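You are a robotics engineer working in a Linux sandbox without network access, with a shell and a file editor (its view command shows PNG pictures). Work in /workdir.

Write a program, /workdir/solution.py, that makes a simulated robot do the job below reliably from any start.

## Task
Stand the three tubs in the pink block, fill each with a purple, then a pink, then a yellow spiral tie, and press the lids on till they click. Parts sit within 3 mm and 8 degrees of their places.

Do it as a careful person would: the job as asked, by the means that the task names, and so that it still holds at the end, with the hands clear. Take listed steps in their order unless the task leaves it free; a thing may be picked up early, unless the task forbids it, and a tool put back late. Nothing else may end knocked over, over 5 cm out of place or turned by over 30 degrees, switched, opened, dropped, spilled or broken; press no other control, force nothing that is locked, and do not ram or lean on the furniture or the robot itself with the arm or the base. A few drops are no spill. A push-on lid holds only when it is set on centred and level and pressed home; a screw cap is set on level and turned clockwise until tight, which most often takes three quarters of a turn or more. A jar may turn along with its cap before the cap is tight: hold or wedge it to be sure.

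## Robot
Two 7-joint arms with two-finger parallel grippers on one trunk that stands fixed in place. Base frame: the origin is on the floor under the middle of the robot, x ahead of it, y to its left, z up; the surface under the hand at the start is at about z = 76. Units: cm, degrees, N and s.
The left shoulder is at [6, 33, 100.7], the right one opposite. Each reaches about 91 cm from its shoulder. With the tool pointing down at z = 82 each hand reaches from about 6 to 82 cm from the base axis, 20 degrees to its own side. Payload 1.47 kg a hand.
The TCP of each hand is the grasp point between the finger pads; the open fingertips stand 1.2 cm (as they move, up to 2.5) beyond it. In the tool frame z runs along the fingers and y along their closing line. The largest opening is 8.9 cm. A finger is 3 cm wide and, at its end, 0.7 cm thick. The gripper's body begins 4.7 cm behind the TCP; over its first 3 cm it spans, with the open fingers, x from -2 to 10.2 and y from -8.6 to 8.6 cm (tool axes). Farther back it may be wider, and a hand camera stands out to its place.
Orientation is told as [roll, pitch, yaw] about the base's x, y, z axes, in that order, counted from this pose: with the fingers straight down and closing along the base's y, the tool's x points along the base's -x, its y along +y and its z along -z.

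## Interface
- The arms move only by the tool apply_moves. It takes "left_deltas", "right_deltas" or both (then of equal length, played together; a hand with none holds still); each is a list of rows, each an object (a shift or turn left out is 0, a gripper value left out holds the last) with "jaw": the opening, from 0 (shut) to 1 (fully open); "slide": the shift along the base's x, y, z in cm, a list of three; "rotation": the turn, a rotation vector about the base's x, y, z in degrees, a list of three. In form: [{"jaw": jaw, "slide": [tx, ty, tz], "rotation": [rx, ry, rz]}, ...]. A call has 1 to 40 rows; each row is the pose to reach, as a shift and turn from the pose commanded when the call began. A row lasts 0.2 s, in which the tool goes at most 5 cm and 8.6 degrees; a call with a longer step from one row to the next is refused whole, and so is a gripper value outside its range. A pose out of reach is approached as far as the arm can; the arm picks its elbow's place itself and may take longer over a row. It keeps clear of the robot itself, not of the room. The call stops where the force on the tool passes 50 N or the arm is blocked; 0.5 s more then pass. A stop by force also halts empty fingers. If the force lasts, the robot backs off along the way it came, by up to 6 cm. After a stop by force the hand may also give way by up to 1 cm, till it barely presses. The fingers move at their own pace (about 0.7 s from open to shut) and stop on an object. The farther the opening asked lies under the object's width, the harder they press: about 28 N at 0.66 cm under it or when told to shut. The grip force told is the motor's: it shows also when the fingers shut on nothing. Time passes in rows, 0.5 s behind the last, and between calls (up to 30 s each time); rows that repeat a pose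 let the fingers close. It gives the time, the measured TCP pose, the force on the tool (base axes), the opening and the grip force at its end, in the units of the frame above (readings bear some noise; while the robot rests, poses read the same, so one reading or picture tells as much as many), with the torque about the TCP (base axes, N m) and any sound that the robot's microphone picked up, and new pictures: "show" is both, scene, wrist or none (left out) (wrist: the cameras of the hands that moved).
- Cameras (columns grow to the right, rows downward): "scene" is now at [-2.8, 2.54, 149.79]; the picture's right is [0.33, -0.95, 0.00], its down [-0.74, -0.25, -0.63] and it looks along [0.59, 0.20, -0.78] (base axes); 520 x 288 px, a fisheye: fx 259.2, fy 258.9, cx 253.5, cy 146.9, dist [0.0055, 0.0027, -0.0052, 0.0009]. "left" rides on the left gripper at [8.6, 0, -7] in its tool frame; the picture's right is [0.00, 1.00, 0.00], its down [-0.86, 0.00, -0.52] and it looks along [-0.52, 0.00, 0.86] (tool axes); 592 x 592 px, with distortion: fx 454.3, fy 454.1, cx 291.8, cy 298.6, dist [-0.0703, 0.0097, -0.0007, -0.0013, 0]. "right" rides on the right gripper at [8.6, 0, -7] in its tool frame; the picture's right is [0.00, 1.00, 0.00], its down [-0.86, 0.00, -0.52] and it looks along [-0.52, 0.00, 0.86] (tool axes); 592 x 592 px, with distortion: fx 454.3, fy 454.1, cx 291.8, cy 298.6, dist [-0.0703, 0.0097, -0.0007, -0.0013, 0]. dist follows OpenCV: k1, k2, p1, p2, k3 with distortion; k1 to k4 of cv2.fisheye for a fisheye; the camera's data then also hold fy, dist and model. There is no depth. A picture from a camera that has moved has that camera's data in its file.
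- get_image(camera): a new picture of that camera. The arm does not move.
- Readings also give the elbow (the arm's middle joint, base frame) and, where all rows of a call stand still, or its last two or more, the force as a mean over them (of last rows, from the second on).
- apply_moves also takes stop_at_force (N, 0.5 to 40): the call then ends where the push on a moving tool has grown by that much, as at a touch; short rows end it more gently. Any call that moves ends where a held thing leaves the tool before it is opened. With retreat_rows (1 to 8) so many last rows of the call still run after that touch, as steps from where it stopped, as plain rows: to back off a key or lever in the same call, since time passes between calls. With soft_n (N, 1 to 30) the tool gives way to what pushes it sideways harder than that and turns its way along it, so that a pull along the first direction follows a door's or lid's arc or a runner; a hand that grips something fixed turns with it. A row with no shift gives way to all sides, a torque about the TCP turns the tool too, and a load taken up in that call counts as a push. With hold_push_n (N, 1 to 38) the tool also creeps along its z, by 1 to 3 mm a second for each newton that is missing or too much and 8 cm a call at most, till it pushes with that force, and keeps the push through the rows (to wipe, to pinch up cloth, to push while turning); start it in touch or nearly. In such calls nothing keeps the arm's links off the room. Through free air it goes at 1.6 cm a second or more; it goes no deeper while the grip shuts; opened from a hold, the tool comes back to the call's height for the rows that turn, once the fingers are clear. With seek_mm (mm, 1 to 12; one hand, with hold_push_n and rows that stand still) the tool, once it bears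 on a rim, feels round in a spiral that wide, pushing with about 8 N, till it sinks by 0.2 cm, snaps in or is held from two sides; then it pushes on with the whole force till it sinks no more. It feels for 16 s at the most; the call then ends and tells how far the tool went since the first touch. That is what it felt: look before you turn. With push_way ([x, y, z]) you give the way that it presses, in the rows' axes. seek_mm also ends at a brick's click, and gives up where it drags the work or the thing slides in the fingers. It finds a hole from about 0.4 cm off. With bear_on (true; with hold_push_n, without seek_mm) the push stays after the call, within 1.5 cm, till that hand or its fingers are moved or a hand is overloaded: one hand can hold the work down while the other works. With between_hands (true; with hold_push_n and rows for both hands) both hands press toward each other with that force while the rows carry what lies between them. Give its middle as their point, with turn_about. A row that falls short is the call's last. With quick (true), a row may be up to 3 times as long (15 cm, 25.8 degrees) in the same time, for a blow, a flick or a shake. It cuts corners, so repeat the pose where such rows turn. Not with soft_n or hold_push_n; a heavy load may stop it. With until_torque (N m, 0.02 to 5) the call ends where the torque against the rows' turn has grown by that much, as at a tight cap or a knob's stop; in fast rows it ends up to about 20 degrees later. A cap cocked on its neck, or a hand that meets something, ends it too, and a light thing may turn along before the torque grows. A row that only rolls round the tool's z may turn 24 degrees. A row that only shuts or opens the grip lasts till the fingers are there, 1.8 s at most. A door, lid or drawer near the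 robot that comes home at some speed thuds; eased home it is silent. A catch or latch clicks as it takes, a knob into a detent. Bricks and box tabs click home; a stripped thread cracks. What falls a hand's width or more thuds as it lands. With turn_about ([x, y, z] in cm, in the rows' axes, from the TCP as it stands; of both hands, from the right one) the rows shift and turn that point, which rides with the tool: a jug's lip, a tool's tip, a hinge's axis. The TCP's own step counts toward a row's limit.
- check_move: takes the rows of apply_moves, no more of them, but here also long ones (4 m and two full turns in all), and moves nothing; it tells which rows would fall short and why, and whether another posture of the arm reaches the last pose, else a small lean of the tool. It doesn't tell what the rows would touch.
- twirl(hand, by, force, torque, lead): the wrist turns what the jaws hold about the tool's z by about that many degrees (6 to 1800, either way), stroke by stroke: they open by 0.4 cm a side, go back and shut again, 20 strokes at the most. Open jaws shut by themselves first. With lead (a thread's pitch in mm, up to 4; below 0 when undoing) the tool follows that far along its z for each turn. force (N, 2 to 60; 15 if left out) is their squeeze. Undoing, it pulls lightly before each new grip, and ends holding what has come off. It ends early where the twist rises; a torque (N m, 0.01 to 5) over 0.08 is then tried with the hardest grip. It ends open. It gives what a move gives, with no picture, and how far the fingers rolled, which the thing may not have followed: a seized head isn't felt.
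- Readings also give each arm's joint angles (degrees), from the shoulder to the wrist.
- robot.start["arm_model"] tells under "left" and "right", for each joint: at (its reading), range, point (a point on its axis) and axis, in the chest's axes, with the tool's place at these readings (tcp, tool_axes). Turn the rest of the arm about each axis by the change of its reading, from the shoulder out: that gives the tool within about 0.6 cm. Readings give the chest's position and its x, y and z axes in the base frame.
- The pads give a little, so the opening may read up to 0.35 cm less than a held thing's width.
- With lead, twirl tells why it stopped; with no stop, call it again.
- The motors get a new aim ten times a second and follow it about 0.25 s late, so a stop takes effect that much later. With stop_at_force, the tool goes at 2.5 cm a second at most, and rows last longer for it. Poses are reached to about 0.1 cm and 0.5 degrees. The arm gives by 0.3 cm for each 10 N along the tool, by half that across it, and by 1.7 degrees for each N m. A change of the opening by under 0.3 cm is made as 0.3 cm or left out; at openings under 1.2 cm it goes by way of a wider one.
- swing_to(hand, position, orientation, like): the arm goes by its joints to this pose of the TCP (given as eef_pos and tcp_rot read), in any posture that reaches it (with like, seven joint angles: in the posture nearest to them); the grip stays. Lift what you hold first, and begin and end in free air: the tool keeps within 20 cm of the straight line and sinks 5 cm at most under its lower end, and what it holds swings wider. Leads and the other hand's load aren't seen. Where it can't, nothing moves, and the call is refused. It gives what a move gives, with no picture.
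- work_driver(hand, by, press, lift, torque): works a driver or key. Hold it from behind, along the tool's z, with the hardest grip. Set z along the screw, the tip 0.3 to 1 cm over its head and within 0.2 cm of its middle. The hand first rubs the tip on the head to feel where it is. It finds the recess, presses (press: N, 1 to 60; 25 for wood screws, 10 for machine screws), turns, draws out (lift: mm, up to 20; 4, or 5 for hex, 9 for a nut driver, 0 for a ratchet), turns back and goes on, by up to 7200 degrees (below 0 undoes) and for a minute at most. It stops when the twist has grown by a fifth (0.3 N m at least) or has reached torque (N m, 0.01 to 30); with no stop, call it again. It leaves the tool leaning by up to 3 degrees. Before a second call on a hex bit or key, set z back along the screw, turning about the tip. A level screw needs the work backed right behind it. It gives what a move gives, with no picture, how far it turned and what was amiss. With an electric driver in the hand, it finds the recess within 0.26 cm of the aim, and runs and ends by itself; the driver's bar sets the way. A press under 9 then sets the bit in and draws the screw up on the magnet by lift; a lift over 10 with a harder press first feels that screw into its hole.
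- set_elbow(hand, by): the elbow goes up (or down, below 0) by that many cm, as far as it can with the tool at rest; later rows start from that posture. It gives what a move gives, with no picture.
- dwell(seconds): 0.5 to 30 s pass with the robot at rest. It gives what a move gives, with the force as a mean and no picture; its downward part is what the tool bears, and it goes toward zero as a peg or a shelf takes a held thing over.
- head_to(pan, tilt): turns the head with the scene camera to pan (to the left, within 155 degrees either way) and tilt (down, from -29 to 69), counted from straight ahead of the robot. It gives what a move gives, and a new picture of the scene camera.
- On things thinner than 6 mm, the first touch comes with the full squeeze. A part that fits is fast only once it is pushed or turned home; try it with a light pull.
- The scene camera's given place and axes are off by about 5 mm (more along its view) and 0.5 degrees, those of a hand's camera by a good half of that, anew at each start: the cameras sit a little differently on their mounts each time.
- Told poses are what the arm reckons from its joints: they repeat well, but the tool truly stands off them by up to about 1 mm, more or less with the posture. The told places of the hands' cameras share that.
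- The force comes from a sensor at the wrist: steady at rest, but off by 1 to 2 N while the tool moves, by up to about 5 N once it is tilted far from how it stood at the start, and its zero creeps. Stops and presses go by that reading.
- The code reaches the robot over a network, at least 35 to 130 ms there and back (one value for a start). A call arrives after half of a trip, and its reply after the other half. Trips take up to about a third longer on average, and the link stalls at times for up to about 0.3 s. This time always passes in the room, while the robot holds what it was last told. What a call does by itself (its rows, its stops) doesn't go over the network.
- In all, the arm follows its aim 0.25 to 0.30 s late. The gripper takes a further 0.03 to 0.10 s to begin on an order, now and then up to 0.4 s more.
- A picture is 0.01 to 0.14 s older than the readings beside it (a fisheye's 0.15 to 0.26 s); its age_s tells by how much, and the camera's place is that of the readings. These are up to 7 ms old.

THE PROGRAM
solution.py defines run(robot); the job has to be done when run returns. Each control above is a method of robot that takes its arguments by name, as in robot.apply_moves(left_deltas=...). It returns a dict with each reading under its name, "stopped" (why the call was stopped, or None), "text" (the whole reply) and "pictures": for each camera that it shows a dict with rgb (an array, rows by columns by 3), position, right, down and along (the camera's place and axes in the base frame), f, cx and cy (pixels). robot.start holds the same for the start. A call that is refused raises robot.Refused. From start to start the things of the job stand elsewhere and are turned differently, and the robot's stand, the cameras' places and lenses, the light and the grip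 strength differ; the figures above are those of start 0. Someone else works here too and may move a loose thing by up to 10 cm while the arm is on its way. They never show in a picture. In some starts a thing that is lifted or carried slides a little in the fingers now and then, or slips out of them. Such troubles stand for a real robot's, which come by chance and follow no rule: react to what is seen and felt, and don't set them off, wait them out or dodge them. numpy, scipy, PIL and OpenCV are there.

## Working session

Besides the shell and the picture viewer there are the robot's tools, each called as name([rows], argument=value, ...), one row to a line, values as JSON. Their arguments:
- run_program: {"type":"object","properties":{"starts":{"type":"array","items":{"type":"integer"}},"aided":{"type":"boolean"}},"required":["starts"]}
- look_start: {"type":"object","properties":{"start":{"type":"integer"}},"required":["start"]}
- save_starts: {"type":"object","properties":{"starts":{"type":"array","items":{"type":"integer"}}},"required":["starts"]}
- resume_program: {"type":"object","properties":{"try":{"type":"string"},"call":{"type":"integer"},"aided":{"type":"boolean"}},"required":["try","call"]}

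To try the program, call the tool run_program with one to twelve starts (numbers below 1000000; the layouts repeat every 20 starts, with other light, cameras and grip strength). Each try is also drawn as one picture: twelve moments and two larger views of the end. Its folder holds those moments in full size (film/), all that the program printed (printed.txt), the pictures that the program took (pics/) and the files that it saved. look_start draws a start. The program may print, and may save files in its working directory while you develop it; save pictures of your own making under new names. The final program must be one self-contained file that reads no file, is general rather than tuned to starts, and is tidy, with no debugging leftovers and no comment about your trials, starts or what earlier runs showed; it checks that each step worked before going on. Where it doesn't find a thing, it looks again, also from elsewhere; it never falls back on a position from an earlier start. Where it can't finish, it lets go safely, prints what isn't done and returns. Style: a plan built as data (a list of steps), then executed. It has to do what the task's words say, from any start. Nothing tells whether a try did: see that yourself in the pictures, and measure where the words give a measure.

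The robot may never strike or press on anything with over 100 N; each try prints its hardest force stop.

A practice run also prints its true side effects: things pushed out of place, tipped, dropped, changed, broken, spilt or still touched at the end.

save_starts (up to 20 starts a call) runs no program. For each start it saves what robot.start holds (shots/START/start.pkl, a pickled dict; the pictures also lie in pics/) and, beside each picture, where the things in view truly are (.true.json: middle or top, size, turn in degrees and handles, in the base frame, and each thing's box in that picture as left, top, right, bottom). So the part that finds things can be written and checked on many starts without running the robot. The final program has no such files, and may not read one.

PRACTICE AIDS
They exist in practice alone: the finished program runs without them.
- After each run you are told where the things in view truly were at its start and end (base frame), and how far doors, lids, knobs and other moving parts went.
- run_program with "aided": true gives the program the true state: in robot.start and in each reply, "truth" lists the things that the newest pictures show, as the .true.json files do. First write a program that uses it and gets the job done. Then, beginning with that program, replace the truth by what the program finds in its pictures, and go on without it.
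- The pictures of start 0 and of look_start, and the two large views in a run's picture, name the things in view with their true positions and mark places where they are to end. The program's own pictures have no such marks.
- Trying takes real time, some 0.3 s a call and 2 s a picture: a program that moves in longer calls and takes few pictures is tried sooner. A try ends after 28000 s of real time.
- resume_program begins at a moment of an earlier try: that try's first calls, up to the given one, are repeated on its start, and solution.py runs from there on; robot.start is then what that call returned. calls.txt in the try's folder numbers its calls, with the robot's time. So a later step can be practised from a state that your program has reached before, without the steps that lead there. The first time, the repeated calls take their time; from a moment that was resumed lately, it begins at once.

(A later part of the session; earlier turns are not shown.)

run_program(starts=[242,243,246,248,252,253], aided=true)

```text
start 242: the program ran to its end; ended at 992 s after 601 calls; force stops 0; side effects: none; picture: runs/026_start242/film.png
truly, at the start (base frame, cm): counter display block middle [55.1, 15.0, 77.0], turned -98.0 degrees; tie tub middle [41.9, 27.2, 77.8], turned 104.0 degrees; spiral hair tie middle [46.8, 41.3, 76.9], turned 80.0 degrees; spiral hair tie middle [53.3, -8.4, 76.9], turned 113.0 degrees; spiral hair tie middle [47.7, 52.2, 76.9], turned 114.0 degrees; tie tub middle [43.1, 18.8, 77.8], turned -70.0 degrees; spiral hair tie middle [44.1, -14.4, 76.9], turned 136.0 degrees; spiral hair tie middle [40.5, 43.9, 76.9], turned 137.0 degrees; spiral hair tie middle [55.1, -15.0, 76.9], turned 170.0 degrees; tie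 tub middle [43.1, 7.0, 77.8], turned 121.0 degrees; spiral hair tie middle [51.2, 46.4, 76.9], turned 160.0 degrees; spiral hair tie middle [49.4, -18.7, 76.9], turned -167.0 degrees; spiral hair tie middle [46.5, -8.1, 76.9], turned -150.0 degrees; tub lid middle [32.5, 24.7, 76.6], turned -134.0 degrees; tub lid middle [32.7, 15.2, 76.6], turned 82.0 degrees; tub lid middle [31.4, 6.2, 76.6], turned -67.0 degrees
truly, at the end (base frame, cm): counter display block middle [55.3, 15.7, 77.0], turned -97.0 degrees; tie tub middle [56.3, 23.4, 78.4], turned 87.0 degrees; spiral hair tie middle [55.2, 15.8, 77.5], turned -47.0 degrees; tie tub middle [55.4, 15.8, 78.4], turned -67.0 degrees; tie tub middle [54.4, 7.9, 78.4], turned 125.0 degrees; spiral hair tie middle [56.2, 23.5, 77.5], turned 136.0 degrees; tub lid middle [56.3, 23.4, 80.1], turned 61.0 degrees; tub lid middle [55.4, 15.8, 80.0], turned -85.0 degrees; tub lid middle [54.4, 7.9, 80.0], turned -66.0 degrees; spiral hair tie middle [41.0, 50.7, 76.9], turned 80.0 degrees; first spiral tie basin middle [45.4, 46.9, 79.0], turned -100.0 degrees
All three tubs are filled and closed.
tilts [('tie', 79.3, 180)]

start 243: the program ran to its end; ended at 767 s after 493 calls; force stops 0; side effects: none; picture: runs/026_start243/film.png
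truly, at the start (base frame, cm): counter display block middle [52.6, 17.2, 77.0], turned -90.0 degrees; tie tub middle [40.9, 23.6, 77.8], turned -121.0 degrees; spiral hair tie middle [40.5, 43.1, 76.9], turned 73.0 degrees; spiral hair tie middle [51.7, -13.7, 76.9], turned 108.0 degrees; spiral hair tie middle [42.9, 53.9, 76.9], turned 107.0 degrees; tie tub middle [38.5, 13.7, 77.8], turned -149.0 degrees; spiral hair tie middle [41.9, -18.9, 76.9], turned 131.0 degrees; spiral hair tie middle [34.6, 46.5, 76.9], turned 130.0 degrees; spiral hair tie middle [52.9, -20.5, 76.9], turned 165.0 degrees; tie tub middle [38.5, 0.1, 77.8], turned -143.0 degrees; spiral hair tie middle [45.6, 47.6, 76.9], turned 153.0 degrees; spiral hair tie middle [46.8, -23.6, 76.9], turned -172.0 degrees; spiral hair tie middle [45.0, -12.8, 76.9], turned -155.0 degrees; tub lid middle [31.9, 27.3, 76.6], turned 108.0 degrees; tub lid middle [27.9, 15.4, 76.6], turned 163.0 degrees; tub lid middle [27.9, 3.8, 76.6], turned 63.0 degrees
truly, at the end (base frame, cm): counter display block middle [52.7, 17.3, 77.0], turned -90.0 degrees; tie tub middle [52.8, 25.0, 78.4], turned -115.0 degrees; tie tub middle [52.7, 17.3, 78.4], turned -149.0 degrees; tie tub middle [52.7, 9.4, 78.4], turned -141.0 degrees; tub lid middle [52.8, 25.0, 80.0], turned 100.0 degrees; tub lid middle [52.7, 9.4, 80.0], turned 163.0 degrees; tub lid middle [52.7, 17.3, 80.0], turned 50.0 degrees; first spiral tie basin middle [39.9, 48.9, 79.0], turned -107.0 degrees; spiral hair tie middle [36.1, 53.2, 76.9], turned 73.0 degrees
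All three tubs are filled and closed.
tilts [('tie', 77.5, 180)]

start 246: the program ran to its end; ended at 1299 s after 758 calls; force stops 0; side effects: none; picture: runs/026_start246/film.png
truly, at the start (base frame, cm): counter display block middle [57.9, 11.9, 77.0], turned -91.0 degrees; tie tub middle [48.8, 12.2, 77.8], turned -101.0 degrees; spiral hair tie middle [54.2, 41.4, 76.9], turned 95.0 degrees; spiral hair tie middle [45.9, -17.1, 76.9], turned 103.0 degrees; tie tub middle [60.1, -7.6, 77.8], turned 11.0 degrees; spiral hair tie middle [35.7, -21.3, 76.9], turned 126.0 degrees; spiral hair tie middle [47.5, 42.4, 76.9], turned 152.0 degrees; spiral hair tie middle [46.4, -23.9, 76.9], turned 160.0 degrees; tie tub middle [43.1, -1.4, 77.8], turned -57.0 degrees; spiral hair tie middle [40.1, -26.5, 76.9], turned -177.0 degrees; spiral hair tie middle [39.3, -15.5, 76.9], turned -160.0 degrees; tub lid middle [34.1, 23.6, 76.6], turned -29.0 degrees; tub lid middle [46.9, 21.6, 76.6], turned 89.0 degrees; tub lid middle [37.3, 10.6, 76.6], turned 155.0 degrees; second spiral tie basin middle [41.5, -20.9, 79.0], turned -94.0 degrees; first spiral tie basin middle [51.5, 46.5, 79.0], turned -85.0 degrees
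truly, at the end (base frame, cm): counter display block middle [59.6, 12.3, 77.0], turned -92.0 degrees; tie tub middle [59.8, 20.1, 78.4], turned -103.0 degrees; spiral hair tie middle [52.1, 12.4, 78.2], turned 146.0 degrees; spiral hair tie middle [51.7, 7.5, 78.3], turned 154.0 degrees; tie tub middle [51.8, 7.4, 78.5], turned -39.0 degrees; spiral hair tie middle [52.3, 8.2, 78.2], turned 59.0 degrees; spiral hair tie middle [52.3, 14.3, 78.4], turned -6.0 degrees; tie tub middle [52.2, 13.3, 78.5], turned -7.0 degrees; spiral hair tie middle [59.7, 20.1, 77.5], turned -109.0 degrees; spiral hair tie middle [52.2, 13.3, 78.3], turned 3.0 degrees; spiral hair tie middle [51.2, 6.7, 78.4], turned -4.0 degrees; tub lid middle [59.8, 20.1, 80.0], turned -23.0 degrees; tub lid middle [52.5, 14.9, 78.7], turned -6.0 degrees; tub lid middle [50.7, 6.1, 78.8], turned 127.0 degrees; spiral hair tie middle [46.3, 49.1, 76.9], turned 95.0 degrees; first spiral tie basin middle [51.5, 46.5, 79.0], turned -85.0 degrees
All three tubs are filled and closed.
tilts [('tie', 78.2, 83), ('tie', 78.3, 81), ('tub', 78.5, 81), ('tie', 78.2, 99), ('tie', 78.4, 83), ('tub', 78.5, 83), ('tie', 77.5, 180), ('tie', 78.3, 8

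start 248: the program ran to its end; ended at 1265 s after 812 calls; force stops 0; side effects: none; picture: runs/026_start248/film.png
truly, at the start (base frame, cm): counter display block middle [52.9, 15.1, 77.0], turned 81.0 degrees; tie tub middle [33.3, 18.7, 77.8], turned -70.0 degrees; spiral hair tie middle [39.6, -11.8, 76.9], turned 106.0 degrees; tie tub middle [41.9, 27.2, 77.8], turned 132.0 degrees; spiral hair tie middle [29.7, -16.7, 76.9], turned 129.0 degrees; spiral hair tie middle [40.6, -18.6, 76.9], turned 163.0 degrees; tie tub middle [41.0, 12.1, 77.8], turned -106.0 degrees; spiral hair tie middle [34.5, -21.6, 76.9], turned -174.0 degrees; spiral hair tie middle [32.9, -10.7, 76.9], turned -157.0 degrees; tub lid middle [26.8, 28.3, 76.6], turned 114.0 degrees; tub lid middle [29.2, 1.8, 76.6], turned -112.0 degrees; tub lid middle [53.9, -7.3, 76.6], turned -104.0 degrees; second spiral tie basin middle [35.4, -15.9, 79.0], turned -91.0 degrees; leaflet middle [76.6, 15.2, 89.3], turned -77.0 degrees; first spiral tie basin middle [43.4, 48.2, 79.0], turned -77.0 degrees
truly, at the end (base frame, cm): counter display block middle [52.9, 15.1, 77.0], turned 81.0 degrees; tie tub middle [53.0, 15.1, 78.4], turned -68.0 degrees; tie tub middle [54.2, 22.7, 78.4], turned 130.0 degrees; tie tub middle [51.6, 7.4, 78.4], turned -105.0 degrees; spiral hair tie middle [54.1, 22.7, 77.5], turned 38.0 degrees; tub lid middle [54.2, 22.7, 80.0], turned -58.0 degrees; tub lid middle [51.6, 7.4, 80.0], turned -92.0 degrees; tub lid middle [53.0, 15.1, 80.0], turned -22.0 degrees; first spiral tie basin middle [43.4, 48.2, 79.0], turned -77.0 degrees
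All three tubs are filled and closed.
tilts [('tie', 78.4, 180), ('tie', 77.5, 180)]

start 252: the program ran to its end; ended at 1361 s after 882 calls; force stops 0; side effects: none; picture: runs/026_start252/film.png
truly, at the start (base frame, cm): counter display block middle [58.2, 14.4, 77.0], turned -80.0 degrees; tie tub middle [44.1, 17.4, 77.8], turned -13.0 degrees; spiral hair tie middle [47.3, 40.3, 76.9], turned 87.0 degrees; spiral hair tie middle [45.9, -10.4, 76.9], turned 107.0 degrees; tie tub middle [63.4, -3.5, 77.8], turned -174.0 degrees; spiral hair tie middle [36.1, -15.4, 76.9], turned 130.0 degrees; spiral hair tie middle [47.0, -17.1, 76.9], turned 164.0 degrees; tie tub middle [44.7, 9.9, 77.8], turned -173.0 degrees; spiral hair tie middle [40.9, -20.2, 76.9], turned -173.0 degrees; spiral hair tie middle [39.2, -9.3, 76.9], turned -156.0 degrees; tub lid middle [35.7, 27.0, 76.6], turned -62.0 degrees; tub lid middle [30.8, 15.5, 76.6], turned 111.0 degrees; tub lid middle [33.5, 2.4, 76.6], turned 81.0 degrees; second spiral tie basin middle [41.8, -14.5, 79.0], turned -90.0 degrees; first spiral tie basin middle [45.4, 45.8, 79.0], turned -93.0 degrees; leaflet middle [81.5, 12.5, 89.3], turned -92.0 degrees
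truly, at the end (base frame, cm): counter display block middle [58.8, 13.8, 77.0], turned -81.0 degrees; tie tub middle [57.5, 21.5, 78.4], turned -12.0 degrees; tie tub middle [60.1, 6.2, 78.4], turned 178.0 degrees; spiral hair tie middle [60.1, 6.2, 77.5], turned 119.0 degrees; tie tub middle [58.8, 13.7, 78.4], turned 164.0 degrees; tub lid middle [57.5, 21.5, 80.1], turned -52.0 degrees; tub lid middle [58.8, 13.7, 80.0], turned 121.0 degrees; tub lid middle [60.1, 6.2, 80.0], turned 9.0 degrees; first spiral tie basin middle [45.4, 45.8, 79.0], turned -93.0 degrees
All three tubs are filled and closed.
tilts [('tie', 78.4, 180)]

start 253: the program ran to its end; ended at 1152 s after 712 calls; force stops 0; side effects: none; picture: runs/026_start253/film.png
truly, at the start (base frame, cm): counter display block middle [53.4, 18.9, 77.0], turned -73.0 degrees; tie tub middle [36.0, 25.2, 77.8], turned -90.0 degrees; spiral hair tie middle [46.1, 43.5, 76.9], turned 90.0 degrees; spiral hair tie middle [41.3, -11.2, 76.9], turned 106.0 degrees; tie tub middle [38.4, 16.1, 77.8], turned -89.0 degrees; spiral hair tie middle [31.4, -16.1, 76.9], turned 129.0 degrees; spiral hair tie middle [39.5, 45.1, 76.9], turned 147.0 degrees; spiral hair tie middle [42.3, -17.9, 76.9], turned 163.0 degrees; tie tub middle [55.3, -4.1, 77.8], turned 27.0 degrees; spiral hair tie middle [49.7, 49.3, 76.9], turned 170.0 degrees; spiral hair tie middle [36.2, -21.0, 76.9], turned -174.0 degrees; spiral hair tie middle [34.6, -10.0, 76.9], turned -157.0 degrees; tub lid middle [25.8, 30.2, 76.6], turned -130.0 degrees; tub lid middle [29.2, 15.6, 76.6], turned 103.0 degrees; tub lid middle [29.9, 7.2, 76.6], turned 87.0 degrees; second spiral tie basin middle [37.2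, -15.2, 79.0], turned -91.0 degrees
truly, at the end (base frame, cm): counter display block middle [53.4, 18.8, 77.0], turned -73.0 degrees; tie tub middle [51.1, 26.2, 78.4], turned -87.0 degrees; spiral hair tie middle [42.3, 15.4, 78.2], turned -155.0 degrees; spiral hair tie middle [41.9, 16.2, 78.3], turned 176.0 degrees; tie tub middle [41.9, 16.2, 78.5], turned -6.0 degrees; tie tub middle [55.6, 11.4, 78.4], turned 28.0 degrees; spiral hair tie middle [41.5, 17.1, 78.4], turned -163.0 degrees; tub lid middle [51.1, 26.2, 80.0], turned 153.0 degrees; tub lid middle [41.2, 17.8, 78.7], turned 173.0 degrees; tub lid middle [55.6, 11.4, 80.0], turned 83.0 degrees; first spiral tie basin middle [43.9, 48.9, 79.0], turned -90.0 degrees; spiral hair tie middle [39.0, 51.9, 76.9], turned 90.0 degrees
All three tubs are filled and closed.
tilts [('tie', 78.2, 98), ('tie', 78.3, 82), ('tub', 78.5, 82), ('tie', 77.5, 180), ('tie', 78.4, 98), ('lid', 78.7, 82)]
```

```bash
cd /workdir; ls; ls -d */ | head -50; cat dev/lg.sh; cat build.sh; wc -l src/*.py
```

```text
base.py
build.sh
dev
lib.py
mont.py
pics
runs
shots
solution.py
src
src_v1
src_v2
src_v3
src_v4
start0
truth.py
vis.py
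dev/
pics/
runs/
shots/
src/
src_v1/
src_v2/
src_v3/
src_v4/
start0/
#!/bin/bash
# lg.sh RUN FROM TO [regex]
awk -F'[][ ]' -v a=$2 -v b=$3 '$2>=a && $2<=b' /workdir/runs/$1/log.txt | grep -E "${4:-.}" | sed 's/ q \[[^]]*\]//; s/stopped in row.*/STOP/; s/  */ /g' | cut -c1-${W:-170}
#!/bin/bash
cd /workdir; cat src/a_head.py src/b_vision.py src/c_world.py src/d_job.py > lib.py; cp lib.py solution.py
[ "$1" = final ] || cat src/z_debug.py >> solution.py
python3 -c "import solution"
  205 src/a_head.py
  432 src/b_vision.py
  338 src/c_world.py
  528 src/d_job.py
   68 src/z_debug.py
 1571 total
```

```bash
cd /workdir; cat src/a_head.py src/d_job.py
```

```text
"""Builds the spiral tie display: three tubs in the block, three ties in each, lids pressed on.

Lengths are in cm, angles in degrees and forces in N, in the base frame unless said otherwise.
"""
from contextlib import suppress
from dataclasses import dataclass, field
from itertools import cycle, product

import cv2
import numpy as np
from scipy.ndimage import gaussian_filter, gaussian_filter1d, maximum_filter, median_filter
from scipy.optimize import least_squares
from scipy.signal import fftconvolve
from scipy.spatial.transform import Rotation


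@dataclass(frozen=True)
class Kind:
    """The size of a sort of part and how it is handled."""
    radius: float
    height: float
    opening: float       # the fingers fit round it at this opening
    grip: float          # the opening asked to hold it
    grip_height: float   # of the fingertips over its underside
    push_opening: float  # the fingertips bear on its top at this opening
    least_score: float   # it counts as seen from this agreement with a picture on


TUB = Kind(2.35, 3.6, opening=5.9, grip=4.22, grip_height=1.75, push_opening=3.9, least_score=0.3)
LID = Kind(2.68, 1.25, opening=6.5, grip=5.0, grip_height=0.2, push_opening=2.4, least_score=0.45)
TIE = Kind(1.82, 0.92, opening=4.6, grip=3.22, grip_height=0.1, push_opening=0.0, least_score=0.18)

# The things on the table.
TABLE = 76.0
BLOCK_LENGTH, BLOCK_WIDTH, BLOCK_TOP = 24.4, 8.4, TABLE + 2.0
SOCKETS = ("right", "middle", "left")
SOCKET_PITCH, SOCKET_RADIUS, SOCKET_FLOOR = 7.8, 2.43, TABLE + 0.6
TUB_WALL, TUB_FLOOR, TUB_BAND, RIM_TOP = 0.2, 0.4, 0.33, SOCKET_FLOOR + TUB.height
LID_BEVEL, LID_TOP = 0.11, RIM_TOP + 0.42
TIE_RING, TIE_COIL = 1.36, 0.46
BASIN_FLOOR, BASIN_TOP = TABLE + 0.42, TABLE + 6.0
BASIN_FLOOR_RADIUS, BASIN_MOUTH_RADIUS, BASIN_RADIUS = 8.7, 10.4, 11.5
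CARD_WIDTH, CARD_DEPTH, CARD_HEIGHT = 42.0, 19.3, 26.5
COLOURS = ("purple", "pink", "yellow")
# For each colour: its hue, how far that may be off, and its least saturation.
HUES = {"purple": (266, 32, 0.22), "pink": (336, 34, 0.2), "yellow": (52, 28, 0.25), "blue": (197, 20, 0.3)}

# The hands, in the tool frame.
FULL_OPENING = 8.88
CAMERA_PLACE = np.array([8.58, 0.0, -7.04])
CAMERA_AXES = np.array([[0, 1, 0], [-0.8562, 0, -0.5166], [-0.5166, 0, 0.8562]]).T
# Straight edges of a finger's outline, from the middle of its pad's tip: (from, to, samples).
FINGER_EDGES = (
    ((-1.52, 0.015, -0.6), (-1.52, 0.015, -3.1), 12),
    ((1.05, 0.004, -0.193), (-1.05, 0.004, -0.193), 10),
    ((1.5, 0.56, -0.244), (1.5, 0.32, -0.244), 4),
    ((1.57, 0.688, -1.4), (1.57, 0.688, -0.5), 6),
    ((0.757, 1.387, -3.0), (0.757, 1.387, -1.3), 8),
)
# Boxes round a finger and its links, from the same point: (low corner, high corner).
FINGER_BOXES = (
    ((-1.6, 0.0, -4.2), (1.6, 0.7, 0.0)),
    ((-0.8, 0.7, -4.2), (0.8, 1.4, -0.8)),
    ((-1.6, 0.3, -5.4), (1.6, 1.9, -3.9)),
    ((-1.6, 1.0, -7.5), (1.6, 4.3, -4.9)),
)
# Boxes round the gripper's body, its camera and the wrist, from the TCP.
BODY_BOXES = (
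    ((-2.0, -5.5, -8.0), (2.0, 5.5, -4.7)),
    ((2.0, -2.2, -10.0), (10.3, 2.2, -4.7)),
    ((-6.0, -3.0, -13.0), (-2.0, 3.0, -7.5)),
    ((-4.5, -5.0, -30.0), (4.5, 5.0, -10.0)),
)
UP = np.array([0.0, 0.0, 1.0])

REACH = 69.0              # how far from its shoulder a hand works with ease, seen from above
NEAREST = 22.0            # a hand that is at work keeps this far ahead of the trunk's middle
HOVER = 8.0               # a part gets its first close look from this far above the grip
DRAG = 3.5                # a part that cannot be gripped where it lies is dragged this far
TIE_RUBS = (4, 8, 12)     # the forces with which a tie that is askew in its tub is rubbed down
LID_PRESSES = (30, 38)    # the forces with which a lid is pressed till it clicks
ROLL_PITCHES = (-30, 45)  # between these the hand's camera and wrist keep off the table
ROLL_LENGTH = 2.8         # a part that has been tipped up is rolled on this far
ATTEMPTS = 8

# Hand poses (x, y, z, roll, pitch, yaw) from which the table is surveyed, and where a hand waits.
LOOKOUTS = {
    "right": ((54, -14, 108, 0, 0, 0), (32, -14, 112, 0, 0, 0)),
    "left": ((38, 48, 112, 0, 0, 40), (55, 42, 108, 0, 0, 25), (48, 18, 111, 0, 0, 0), (30, 16, 110, 0, 0, 0)),
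}
# Each further survey is made from other places; y and yaw count away from the other arm.
LOOKOUT_SHIFTS = ((0, 0, 0, 0, 0, 0), (-4, 7, -5, 0, 0, 20), (-2, -7, -3, 0, 0, 0))
# A part that went missing is sought at these shifts from the hand, along the block's axes.
SEARCH_SHIFTS = ((0, 0, 0), (-10, 0, 0), (-5, -15, 0), (-5, 15, 0), (-20, 0, 0))
RESTS = {"right": (32, -50, 112, 0, 0, -55), "left": (32, 52, 112, 0, 0, 55)}


# ------------------------------------------------------------------------------------ geometry

def unit(vector):
    return vector / np.maximum(np.linalg.norm(vector, axis=-1, keepdims=True), 1e-9)


def at_height(point, z):
    return np.array([point[0], point[1], z], float)


def apart(a, b):
    """The distance of two points, seen from above."""
    return np.hypot(a[0] - b[0], a[1] - b[1])


def bearing(vector):
    return float(np.degrees(np.arctan2(vector[1], vector[0])))


def turn(axis, angle):
    return Rotation.from_rotvec(np.asarray(axis, float) * angle, degrees=True).as_matrix()


def spokes(count, axis=UP):
    """Unit vectors spread evenly round an axis."""
    first = unit(np.cross([0.0, 1.0, 0.0] if abs(axis[1]) < 0.9 else UP, axis))
    angles = np.linspace(0, 2 * np.pi, count, endpoint=False)[:, None]
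    return np.cos(angles) * first + np.sin(angles) * np.cross(axis, first)


def tip_reach(opening):
    """How far the fingertips stand beyond the TCP; their links swing them out as they shut."""
    return float(np.sqrt(5.5 ** 2 - (opening / 2 - 0.9) ** 2) - 3.0)


def on_fingers(points, opening):
    """Points given from a pad's tip, as they lie on the two fingers in the tool frame."""
    points = np.asarray(points, float) + [0, opening / 2, tip_reach(opening)]
    return [points * [1, side, 1] for side in (-1, 1)]


def box_points(low, high, spacing):
    ticks = [np.linspace(a, b, int(np.ceil((b - a) / spacing)) + 1) for a, b in zip(low, high)]
    return np.stack(np.meshgrid(*ticks), -1).reshape(-1, 3)


@dataclass(eq=False)
class Part:
    """A tub, a lid or a tie (named by its colour), with its middle and its upward axis."""
    name: str
    centre: np.ndarray
    score: float = 1.0
    axis: np.ndarray = field(default_factory=UP.copy)

    @property
    def kind(self):
        return {"tub": TUB, "lid": LID}.get(self.name, TIE)

    @property
    def certainty(self):
        return self.score / self.kind.least_score

    @property
    def underside(self):
        return self.centre[2] - self.kind.height / 2

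    @property
    def tilt(self):
        return float(np.degrees(np.arccos(np.clip(self.axis[2], -1, 1))))

    def hull(self, margin=0.0):
        """Points round the part's top and bottom."""
        ring = self.centre + (self.kind.radius + margin) * spokes(16, self.axis)
        return np.concatenate([ring + end * self.kind.height / 2 * self.axis for end in (-1, 1)])

    def clashes(self, other):
        """Whether two sightings are too close to be of two parts; ties of two colours may overlap."""
        overlap = 2.6 if self.kind is other.kind and self.name != other.name else 0.8
        return apart(self.centre, other.centre) < self.kind.radius + other.kind.radius - overlap


@dataclass
class Block:
    """The middle of the block's top and the bearing of its short side."""
    top: np.ndarray
    yaw: float
    score: float = 0.0

    def socket(self, name):
        return self.top + turn(UP, self.yaw)[:, 1] * SOCKET_PITCH * (SOCKETS.index(name) - 1)

    def outline(self):
        """Points on the edges of the top face, and the way off that face at each."""
        points, outward = [], []
        for side in (-1, 1):
            for t in np.linspace(-0.48, 0.48, 60):
                points.append([side * BLOCK_WIDTH / 2, t * BLOCK_LENGTH, 0])
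                outward.append([side, 0, 0])
            for t in np.linspace(-0.45, 0.45, 28):
                points.append([t * BLOCK_WIDTH, side * BLOCK_LENGTH / 2, 0])
                outward.append([0, side, 0])
        for row in (-1, 0, 1):
            points.extend(spokes(36) * SOCKET_RADIUS + [0, row * SOCKET_PITCH, 0])
            outward.extend(-spokes(36))
        axes = turn(UP, self.yaw)
        return np.array(points) @ axes.T + self.top, np.array(outward) @ axes.T


# -------------------------------------------------------------------------------------- the job

class Job:
    def __init__(self, robot):
        self.scene = Scene()
        self.arms = [Arm(robot, "right"), Arm(robot, "left")]
        self.arm = self.arms[0]  # the one at work
        self.lookout_shifts = cycle(LOOKOUT_SHIFTS)
        self.failed_grips = []
        self.search = None    # the arm and the pose from which a missing part was first sought
        self.tumbled = False  # whether a tub or lid has been picked up but has not reached its seat

    # Getting about.

    def room(self, poses, points, apart_from=None):
        cloud = np.concatenate([points @ tool_axes(pose).T + pose[:3] for pose in poses])
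        return self.scene.gaps(cloud, apart_from).min()

    def bypass(self, arm, goal):
        """The pose by way of which a load passes over the fewest things that it could fall on."""
        start, end, block = at_height(arm.aim, BASIN_FLOOR), at_height(goal, BASIN_FLOOR), self.scene.block

        def cost(via):
            total = 30 * max(0, (via - block.top) @ turn(UP, block.yaw)[:, 0], apart(via, arm.shoulder) - REACH)
            for a, b in ((start, via), (via, end)):
                gaps = self.scene.gaps(np.linspace(a, b, 25)) - arm.load.kind.radius
                total += apart(a, b) * (1 + 5 * np.clip(1 - gaps, 0, 3).mean())
            return total

        via = min((start + end) / 2 + box_points((-16, -16, 0), (16, 16, 0), 2), key=cost)
        share = apart(start, via) / (apart(start, via) + apart(via, end) + 1e-6)
        yaws = arm.yaws(via)
        return np.r_[via, 0, 0, np.clip(arm.aim[5] + share * (goal[5] - arm.aim[5]), yaws.min(), yaws.max())]

    def route(self, arm, goal):
        """The lowest plain way to a pose that keeps the hand clear, if need be round the block's front."""
        block = self.scene.block
        if block is None:
            return [raised_to(arm.aim, goal[2]), goal]
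        points = hand_points(arm.reading("opening") if arm.load else FULL_OPENING)
        points = np.concatenate([points, arm.load.hull()]) if arm.load else points
        forward, routes = turn(UP, block.yaw)[:, 0], []
        direct = [self.bypass(arm, goal)] if arm.load else []
        detour = [shifted(pose, -max(0.0, (pose[:3] - block.top) @ forward + BLOCK_WIDTH) * forward)
                  for pose in (arm.aim, goal)]
        lowest = (max if arm.load else min)(arm.aim[2], goal[2])
        for z, vias in product(np.arange(lowest, TABLE + 38, 1.0), (direct, detour)):
            path = [raised_to(pose, z) for pose in (arm.aim, *vias, goal)]
            poses = [pose for pose in arm.steps(path, 3, 15) if pose[2] > z - 0.01]
            routes.append((self.room(poses, points), path + [goal]))
            if routes[-1][0] > 1.5:
                break
        return max(routes, key=lambda route: route[0])[1]

    def rest(self, arm):
        pose = np.array(RESTS[arm.side], float)
        if np.abs(arm.aim - pose).max() > 5:
            arm.move(self.route(arm, pose), pace=4.8)

    def use(self, arm):
        """Makes this the arm at work; the other one goes out of the way."""
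        for other in self.arms:
            if other is not arm:
                self.rest(other)
        self.arm = arm
        arm.straighten()

    def travel(self, goal, opening=None):
        arm = self.arm
        arm.move(self.route(arm, goal), pace=2.5 if arm.load else 4.8, opening=opening, pause=1)

    # Finding things.

    def survey(self):
        """Looks over the whole table with both hands."""
        shift, views = np.array(next(self.lookout_shifts), float), []
        for arm in self.arms:
            self.use(arm)
            pictures = []
            for pose in LOOKOUTS[arm.side]:
                self.travel(pose + shift * [1, arm.sign, 1, 1, 1, arm.sign], FULL_OPENING)
                pictures.append(arm.picture())
            if not arm.mount.any():
                raw = [View(*picture, arm.mount, arm.balance) for picture in pictures]
                arm.mount, arm.balance = calibrate(raw), white_balance(raw)
            views += [View(*picture, arm.mount, arm.balance) for picture in pictures]
        self.scene.card = spot_card(views) or self.scene.card
        for view in views:
            self.scene.note_basins(view)
        if not self.scene.note_block(*views):
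            raise Trouble("the pink block is not in sight")
        self.scene.note_parts(*views)

    def refresh(self, *views):
        """Notes the loose parts, unless a tumbled one could pass for an upright one."""
        if not self.tumbled:
            self.scene.note_parts(*views)

    def stock(self, name):
        """The loose parts of that name that are in reach, clearest first."""
        parts = [part for part in self.scene.loose if part.name == name
                 and any(apart(part.centre, arm.shoulder) < REACH + 8 for arm in self.arms)]
        return sorted(parts, key=lambda each: -each.score)

    def wanted(self, name):
        return len(SOCKETS) - sum(each == name for each, _ in self.scene.fitted)

    def missing(self, name):
        return len(self.stock(name)) < self.wanted(name)

    def choose(self, name):
        """A part of that name that lies on the block, or else the rightmost one."""
        if self.missing(name):
            self.survey()
        parts = self.stock(name)[:self.wanted(name)]
        if not parts:
            raise Trouble("none is in sight")
        return min(parts, key=lambda part: (part.underside < BLOCK_TOP - 0.5, part.centre[1]))

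    def find_again(self, view, part):
        """A part as a closer view shows it, or as it was if something stands in the line of sight."""
        self.scene.note_basins(view)
        self.scene.loose.remove(part)
        for each in self.scene.note_parts(view):
            if each.name == part.name and apart(each.centre, part.centre) < 1.2:
                return each
        sighting = locate(view, part)
        if sighting.certainty > 1.4:
            part = sighting
        elif self.scene.gaps(part.centre + np.outer(range(4, 10), unit(view.eye - part.centre))).min() > 1.5:
            raise Trouble("it is no longer where it was seen")
        self.scene.loose.append(part)
        return part

    # Picking up and laying down.

    def grip_poses(self, part, ample, offsets=(0.0,)):
        """The poses for holding a part where it is: first those with ample room that are square to the block."""
< truncated lines 344-417 >
...turn part, False
                arm.move([lifted(arm.aim, 0.15)])
        return part, True

    def pick(self, part, pose):
        """Grips a part and lifts it a little; one that cannot be gripped is loosened for the next attempt."""
        arm, kind, offset = self.arm, part.kind, part.centre - pose[:3]
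        self.search = None
        part, reached = self.close_in(part, pose)
        if reached:
            arm.set_fingers(kind.grip)
        if not reached or abs(arm.reading("opening") - 2 * kind.radius) > 0.26:
            self.failed_grips.append(pose)
            arm.set_fingers(kind.opening)
            self.loosen(part)
            raise Trouble("it could not be gripped where it lay")
        self.scene.loose.remove(part)
        self.tumbled = kind is not TIE
        arm.load = Part(part.name, at_height(offset, part.centre[2] - arm.pose()[2]) @ tool_axes(pose))
        arm.move([lifted(arm.aim, 1.5)], pace=0.75)

    def holding_pose(self, target):
        """The pose that puts the load in the target's place."""
        return carrying(self.arm.load.centre, np.r_[target.centre, self.grip_poses(target, 0.35)[0][3:]])

    def free_spots(self):
        """Places on the table before the block: first the empty ones that both hands reach."""
        middle = at_height(self.scene.block.top, TABLE)

        def merit(spot):
            overreach = max(0, *(apart(spot, arm.shoulder) - REACH + 4 for arm in self.arms))
            room = self.scene.gaps(spot[None])[0]
            return min(room, 7) - 0.03 * apart(spot, middle) - overreach - 20 * self.scene.in_basin(spot)

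        return sorted(middle + box_points((-24, -18, 0), (-8, 14, 0), 1.5), key=merit, reverse=True)

    def set_down(self):
        """Lays the load on the table."""
        arm = self.arm
        part = Part(arm.load.name, self.free_spots()[0] + arm.load.kind.height / 2 * UP)
        pose = self.holding_pose(part)
        self.travel(lifted(pose, 3))
        arm.lower(lifted(pose, -1))
        arm.release()
        arm.move([lifted(pose, 5)], pace=1.5)
        return part

    def rolling_place(self):
        """A spot and a yaw at which the hand has the room to lean both ways, and does not lean on the arm."""
        arm, points = self.arm, hand_points(LID.opening)
        for spot in self.free_spots():
            for yaw in arm.yaws(spot)[28::-2]:
                swing = [carrying(2 * UP, np.r_[spot + turn(UP, yaw) @ [-back, 0, 1.4], 0, pitch, yaw])
                         for back, pitch in ((0, ROLL_PITCHES[0]), (ROLL_LENGTH, 0), (0, ROLL_PITCHES[1]))]
                if self.room(swing, points) > 0.5 and arm.can_follow([lifted(swing[1], 8), *swing]):
                    return spot, yaw
        raise Trouble("there is no room to turn it over")

    def roll_over(self, heights):
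        """Lays the load on the table, tips it up and rolls it on: a tub to its next face, a lid to its other one.

        This is done once for each of the heights at which its middle will lie.
        """
        arm, name, kind = self.arm, self.arm.load.name, self.arm.load.kind
        arm.straighten()
        spot, yaw = self.rolling_place()

        def holding(middle, height, pitch, back=0.0):
            return carrying(middle, np.r_[spot + turn(UP, yaw) @ [-back, 0, height], 0, pitch, yaw])

        self.travel(holding(arm.load.centre, 5, 0))
        arm.lower(holding(arm.load.centre, 0, 0))
        arm.release()
        for height in heights:
            # Only a corner of the leaning pads gets down to a flat part.
            middle = np.array([max(0, 2.45 - 2 * height), 0, tip_reach(2 * kind.radius) - 0.4])
            start, end = holding(middle, height, ROLL_PITCHES[0]), holding(middle, 4.5, ROLL_PITCHES[1], ROLL_LENGTH)
            arm.move([lifted(arm.aim, 0.8), lifted(start, 0.8)], pace=1.0, pause=1)
            arm.lower(start)
            arm.set_fingers(kind.grip)
            arm.load = Part(name, middle)
            arm.move([lifted(start, 2), end], pace=1.0, pause=1)
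            arm.lower(lifted(end, -2.5))
            arm.wipe([ROLL_LENGTH * turn(UP, yaw)[:, 0]], 8, lift=0.4)
            arm.release()
        arm.move([lifted(arm.aim, 6), arm.upright_at(spot + 10 * UP)], pace=1.5)

    def fetch(self, part, socket, may_relay=True):
        """Picks a part up with a hand that reaches the socket; the other one may first bring it nearer."""
        goal = self.scene.block.socket(socket)

        def stretch(arm):
            return max(apart(part.centre, arm.shoulder), apart(goal, arm.shoulder))

        carriers = [arm for arm in sorted(self.arms, key=stretch) if stretch(arm) < REACH]
        helper = min(self.arms, key=lambda arm: apart(part.centre, arm.shoulder))
        for arm in carriers + [helper] * may_relay:
            pose = self.reachable_grip(arm, part)
            if pose is not None:
                self.pick(part, pose)
                if apart(goal, arm.shoulder) > REACH:
                    self.scene.loose.append(self.set_down())
                    self.fetch(self.scene.loose[-1], socket, may_relay=False)
                return
        raise Trouble("it is out of reach")

    # Work at the block.

    def line_up(self, socket, underside):
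        """Brings the load over a socket by sight, with its underside at that height."""
        arm, kind = self.arm, self.arm.load.kind
        target = self.scene.seat(arm.load.name, socket)
        if kind is TIE:
            target.centre[2] = underside + kind.height / 2
        pose = self.holding_pose(target)
        self.travel(raised_to(lifted(pose, underside - target.underside + 1.0), RIM_TOP + 3.4))
        for tolerance in (0.05, 0.07, 0.1, 0.13, 0.17, 0.2):
            view = arm.look()
            held = arm.held(view)
            if held.certainty < 1 or held.tilt > 5:
                raise Trouble("it sits askew in the fingers")
            if not self.scene.note_block(view, cover=held):
                raise Trouble("the block is no longer where it was seen")
            error = self.scene.block.socket(socket) + (underside + kind.height / 2 - BLOCK_TOP) * UP - held.centre
            if np.hypot(*error[:2]) < tolerance and abs(error[2]) < tolerance + 0.1:
                return
            arm.move([shifted(arm.aim, error * [1, 1, 0]), shifted(arm.aim, error)], pace=0.5, pause=1, touch=5)
        raise Trouble("it could not be lined up")

    def deliver(self, socket):
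        """Guides a tub or lid onto its seat and lets go; a tie is let go at the tub's mouth."""
        arm, kind = self.arm, self.arm.load.kind
        underside = (BLOCK_TOP if kind is TUB else RIM_TOP) + 0.2
        self.line_up(socket, underside)
        if kind is not TIE:
            start, depth = arm.aim, underside - self.scene.seat(arm.load.name, socket).underside
            for nudge in [np.zeros(3), *0.13 * spokes(4), *0.25 * spokes(6)]:
                above = shifted(start, nudge)
                arm.move([raised_to(arm.aim, start[2]), above, lifted(above, -depth - 0.3)], pace=0.2, touch=3.5)
                if arm.pose()[2] < start[2] - 0.7:
                    break
            else:
                raise Trouble("it caught on the edge")
        arm.release()

    def inspect(self, name, socket):
        """The part as it is seen at its seat from above; None if it is not there."""
        arm = self.arm
        above = arm.upright_at(at_height(self.scene.block.socket(socket), RIM_TOP + 7))
        arm.move([raised_to(arm.aim, above[2]), above], pace=1.5, pause=1)
        view = arm.look()
        self.scene.note_block(view, cover=self.scene.seat(name, socket) if name == "lid" else None)
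        part = locate(view, self.scene.seat(name, socket), with_foot=False)
        return part if part.certainty > 1 else None

    def push(self, part, force, rub=False):
        """Presses on a part with the fingertips, and may rub it; tells how much higher it stood than thought."""
        arm, kind = self.arm, part.kind
        top = arm.upright_at(part.centre + (kind.height / 2 + tip_reach(kind.push_opening)) * UP)
        arm.move([raised_to(top, RIM_TOP + 5)], pace=0.8, opening=kind.push_opening, pause=2)
        arm.move([lifted(top, -0.4 - 0.07 * force)], pace=0.3, touch=force)
        proud = arm.pose()[2] - top[2]
        if rub:
            arm.wipe([*0.4 * spokes(8), *0.4 * spokes(8), np.zeros(3)], force)
        arm.move([raised_to(arm.aim, RIM_TOP + 5)], pace=1.0)
        arm.set_fingers(kind.opening)
        return proud

    def upside_down(self, part):
        """Feels with shut fingers whether a tub or lid that stands on an end is hollow on top."""
        arm = self.arm
        top = arm.upright_at(part.centre + (part.kind.height / 2 + tip_reach(0)) * UP)
        self.travel(lifted(top, 2), 0)
        arm.move([lifted(top, -0.6)], pace=0.3, pause=2, touch=3)
        hollow = arm.pose()[2] < top[2] - 0.35
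        arm.move([lifted(top, 2)], pace=1.0, pause=1)
        return hollow != (part.kind is TUB)

    def settle(self, name, socket):
        """Tells whether a part sits in its seat. If it is askew, a tie is rubbed down, a tub or lid taken off."""
        part, seat = self.inspect(name, socket), self.scene.seat(name, socket)
        seen = part is not None and apart(part.centre, seat.centre) < 0.25
        proud = float(not seen) if seat.kind is TUB else self.push(seat, 3)
        for force in TIE_RUBS:
            if seat.kind is TIE and proud > 0.4:
                self.push(seat, force, rub=True)
                proud = self.push(seat, 3)
        if proud > 0.4 and seat.kind is TIE:
            raise Trouble("it lies askew in the tub")
        if proud > 0.4:
            self.salvage(Part(name, seat.centre + UP))
        elif seat.kind is TUB and self.upside_down(part):
            self.salvage(Part(name, seat.centre + UP, axis=-UP))
            return False
        return (-0.4 if seen else -0.12) < proud <= 0.4

    # Getting a lost part back.

    def look_down(self, pose):
        """Two views from either side of a pose; none if the arm cannot get there."""
        poses, views = [shifted(pose, tool_axes(pose) @ [2, side, 0]) for side in (-3.5, 3.5)], []
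        if self.arm.reaches(pose) and self.room(poses, hand_points(FULL_OPENING)) > 0.5 and self.arm.can_follow(poses):
            for each in poses:
                self.travel(each, FULL_OPENING)
                views.append(self.arm.look())
        return views

    def take_back(self, stray):
        """Counts a stray part among the loose ones if it stands the right way up, or else sets it right."""
        if stray.kind is TIE or stray.tilt > 10:
            self.salvage(stray)
        elif self.upside_down(stray):
            self.salvage(Part(stray.name, stray.centre, axis=-UP))
        else:
            self.scene.loose.append(stray)

    def retrieve(self, name, socket):
        """Seeks a part round where it went missing, and tells whether it has ended up in its seat."""
        arm, start = self.search = self.search or (self.arm, raised_to(self.arm.aim, TABLE + 20))
        seat = self.scene.block.socket(socket)
        self.use(arm)
        for shift in SEARCH_SHIFTS:
            views = self.look_down(shifted(start, turn(UP, self.scene.block.yaw) @ shift))
            self.refresh(*views)
            stray = self.scene.spot_stray(views, name) if views and self.missing(name) else None
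            at_seat = stray and apart(stray.centre, seat) < 1.2
            if stray and (stray.tilt > 10 or not at_seat) and arm.reaches(stray.centre):
                self.take_back(stray)
            if not self.missing(name):
                break
            if (at_seat or not any(shift) and apart(start, seat) < 7) and self.settle(name, socket):
                return True
        return False

    # The steps of the plan.

    def put_in(self, name, socket):
        if not (self.missing(name) and self.retrieve(name, socket)):
            self.fetch(self.choose(name), socket)
            self.arm.sounds = ""
            self.deliver(socket)
            if not self.settle(name, socket):
                raise Trouble("it did not land in its place")
        self.scene.fitted.append((name, socket))
        self.tumbled = self.tumbled and self.missing(name)

    def press_home(self, name, socket):
        for force in LID_PRESSES:
            self.push(self.scene.seat(name, socket), force)
            if "snap" in self.arm.sounds and self.inspect(name, socket):
                return
        raise Trouble("it did not click")

    def recover(self):
        """Lifts the hand clear, takes a fresh look and lays down what it still holds."""
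        arm = self.arm
        with suppress(Trouble):
            arm.move([raised_to(arm.aim, TABLE + 12)], pace=1.5)
        arm.straighten()
        above = raised_to(arm.upright_at(arm.aim[:3]), TABLE + 20)
        arm.move([above], opening=None if arm.load else FULL_OPENING, pause=1)
        view = arm.look()
        self.scene.note_basins(view)
        if self.scene.note_block(view) or self.scene.block:
            if arm.load:
                self.set_down()
            else:
                self.refresh(view)

    def withdraw(self):
        if self.arm.load:
            self.set_down()
        for arm in self.arms:
            self.rest(arm)


@dataclass(frozen=True)
class Step:
    label: str
    action: object
    arguments: tuple = ()
    needs: tuple = ()  # the labels of the steps that have to be done first


def build_plan():
    plan = [Step("look over the table", Job.survey)]
    last = dict.fromkeys(SOCKETS, plan[0].label)
    stages = [[("stand a tub in the {} socket", Job.put_in, "tub")]]
    stages += [[(f"put a {colour} tie in the {{}} tub", Job.put_in, colour)] for colour in COLOURS]
    stages += [[("set a lid on the {} tub", Job.put_in, "lid"), ("press the {} lid home", Job.press_home, "lid")]]
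    for stage, socket in product(stages, SOCKETS):
        for label, action, name in stage:
            plan.append(Step(label.format(socket), action, (name, socket), (last[socket],)))
            last[socket] = plan[-1].label
    return plan + [Step("take the hands clear", Job.withdraw)]


def attempt(job, step, mishaps):
    """Tries a step, with a recovery after each mishap, and tells whether it was done."""
    for _ in range(ATTEMPTS):
        try:
            step.action(job, *step.arguments)
            return True
        except mishaps as mishap:
            print(f"{step.label}: {mishap}")
            with suppress(*mishaps):
                job.recover()
    return False


def run(robot):
    job, plan, done = Job(robot), build_plan(), set()
    for step in plan:
        if done.issuperset(step.needs) and attempt(job, step, (Trouble, robot.Refused)):
            done.add(step.label)
    undone = [step.label for step in plan if step.label not in done]
    print("Not done: " + "; ".join(undone) if undone else "All three tubs are filled and closed.")
```

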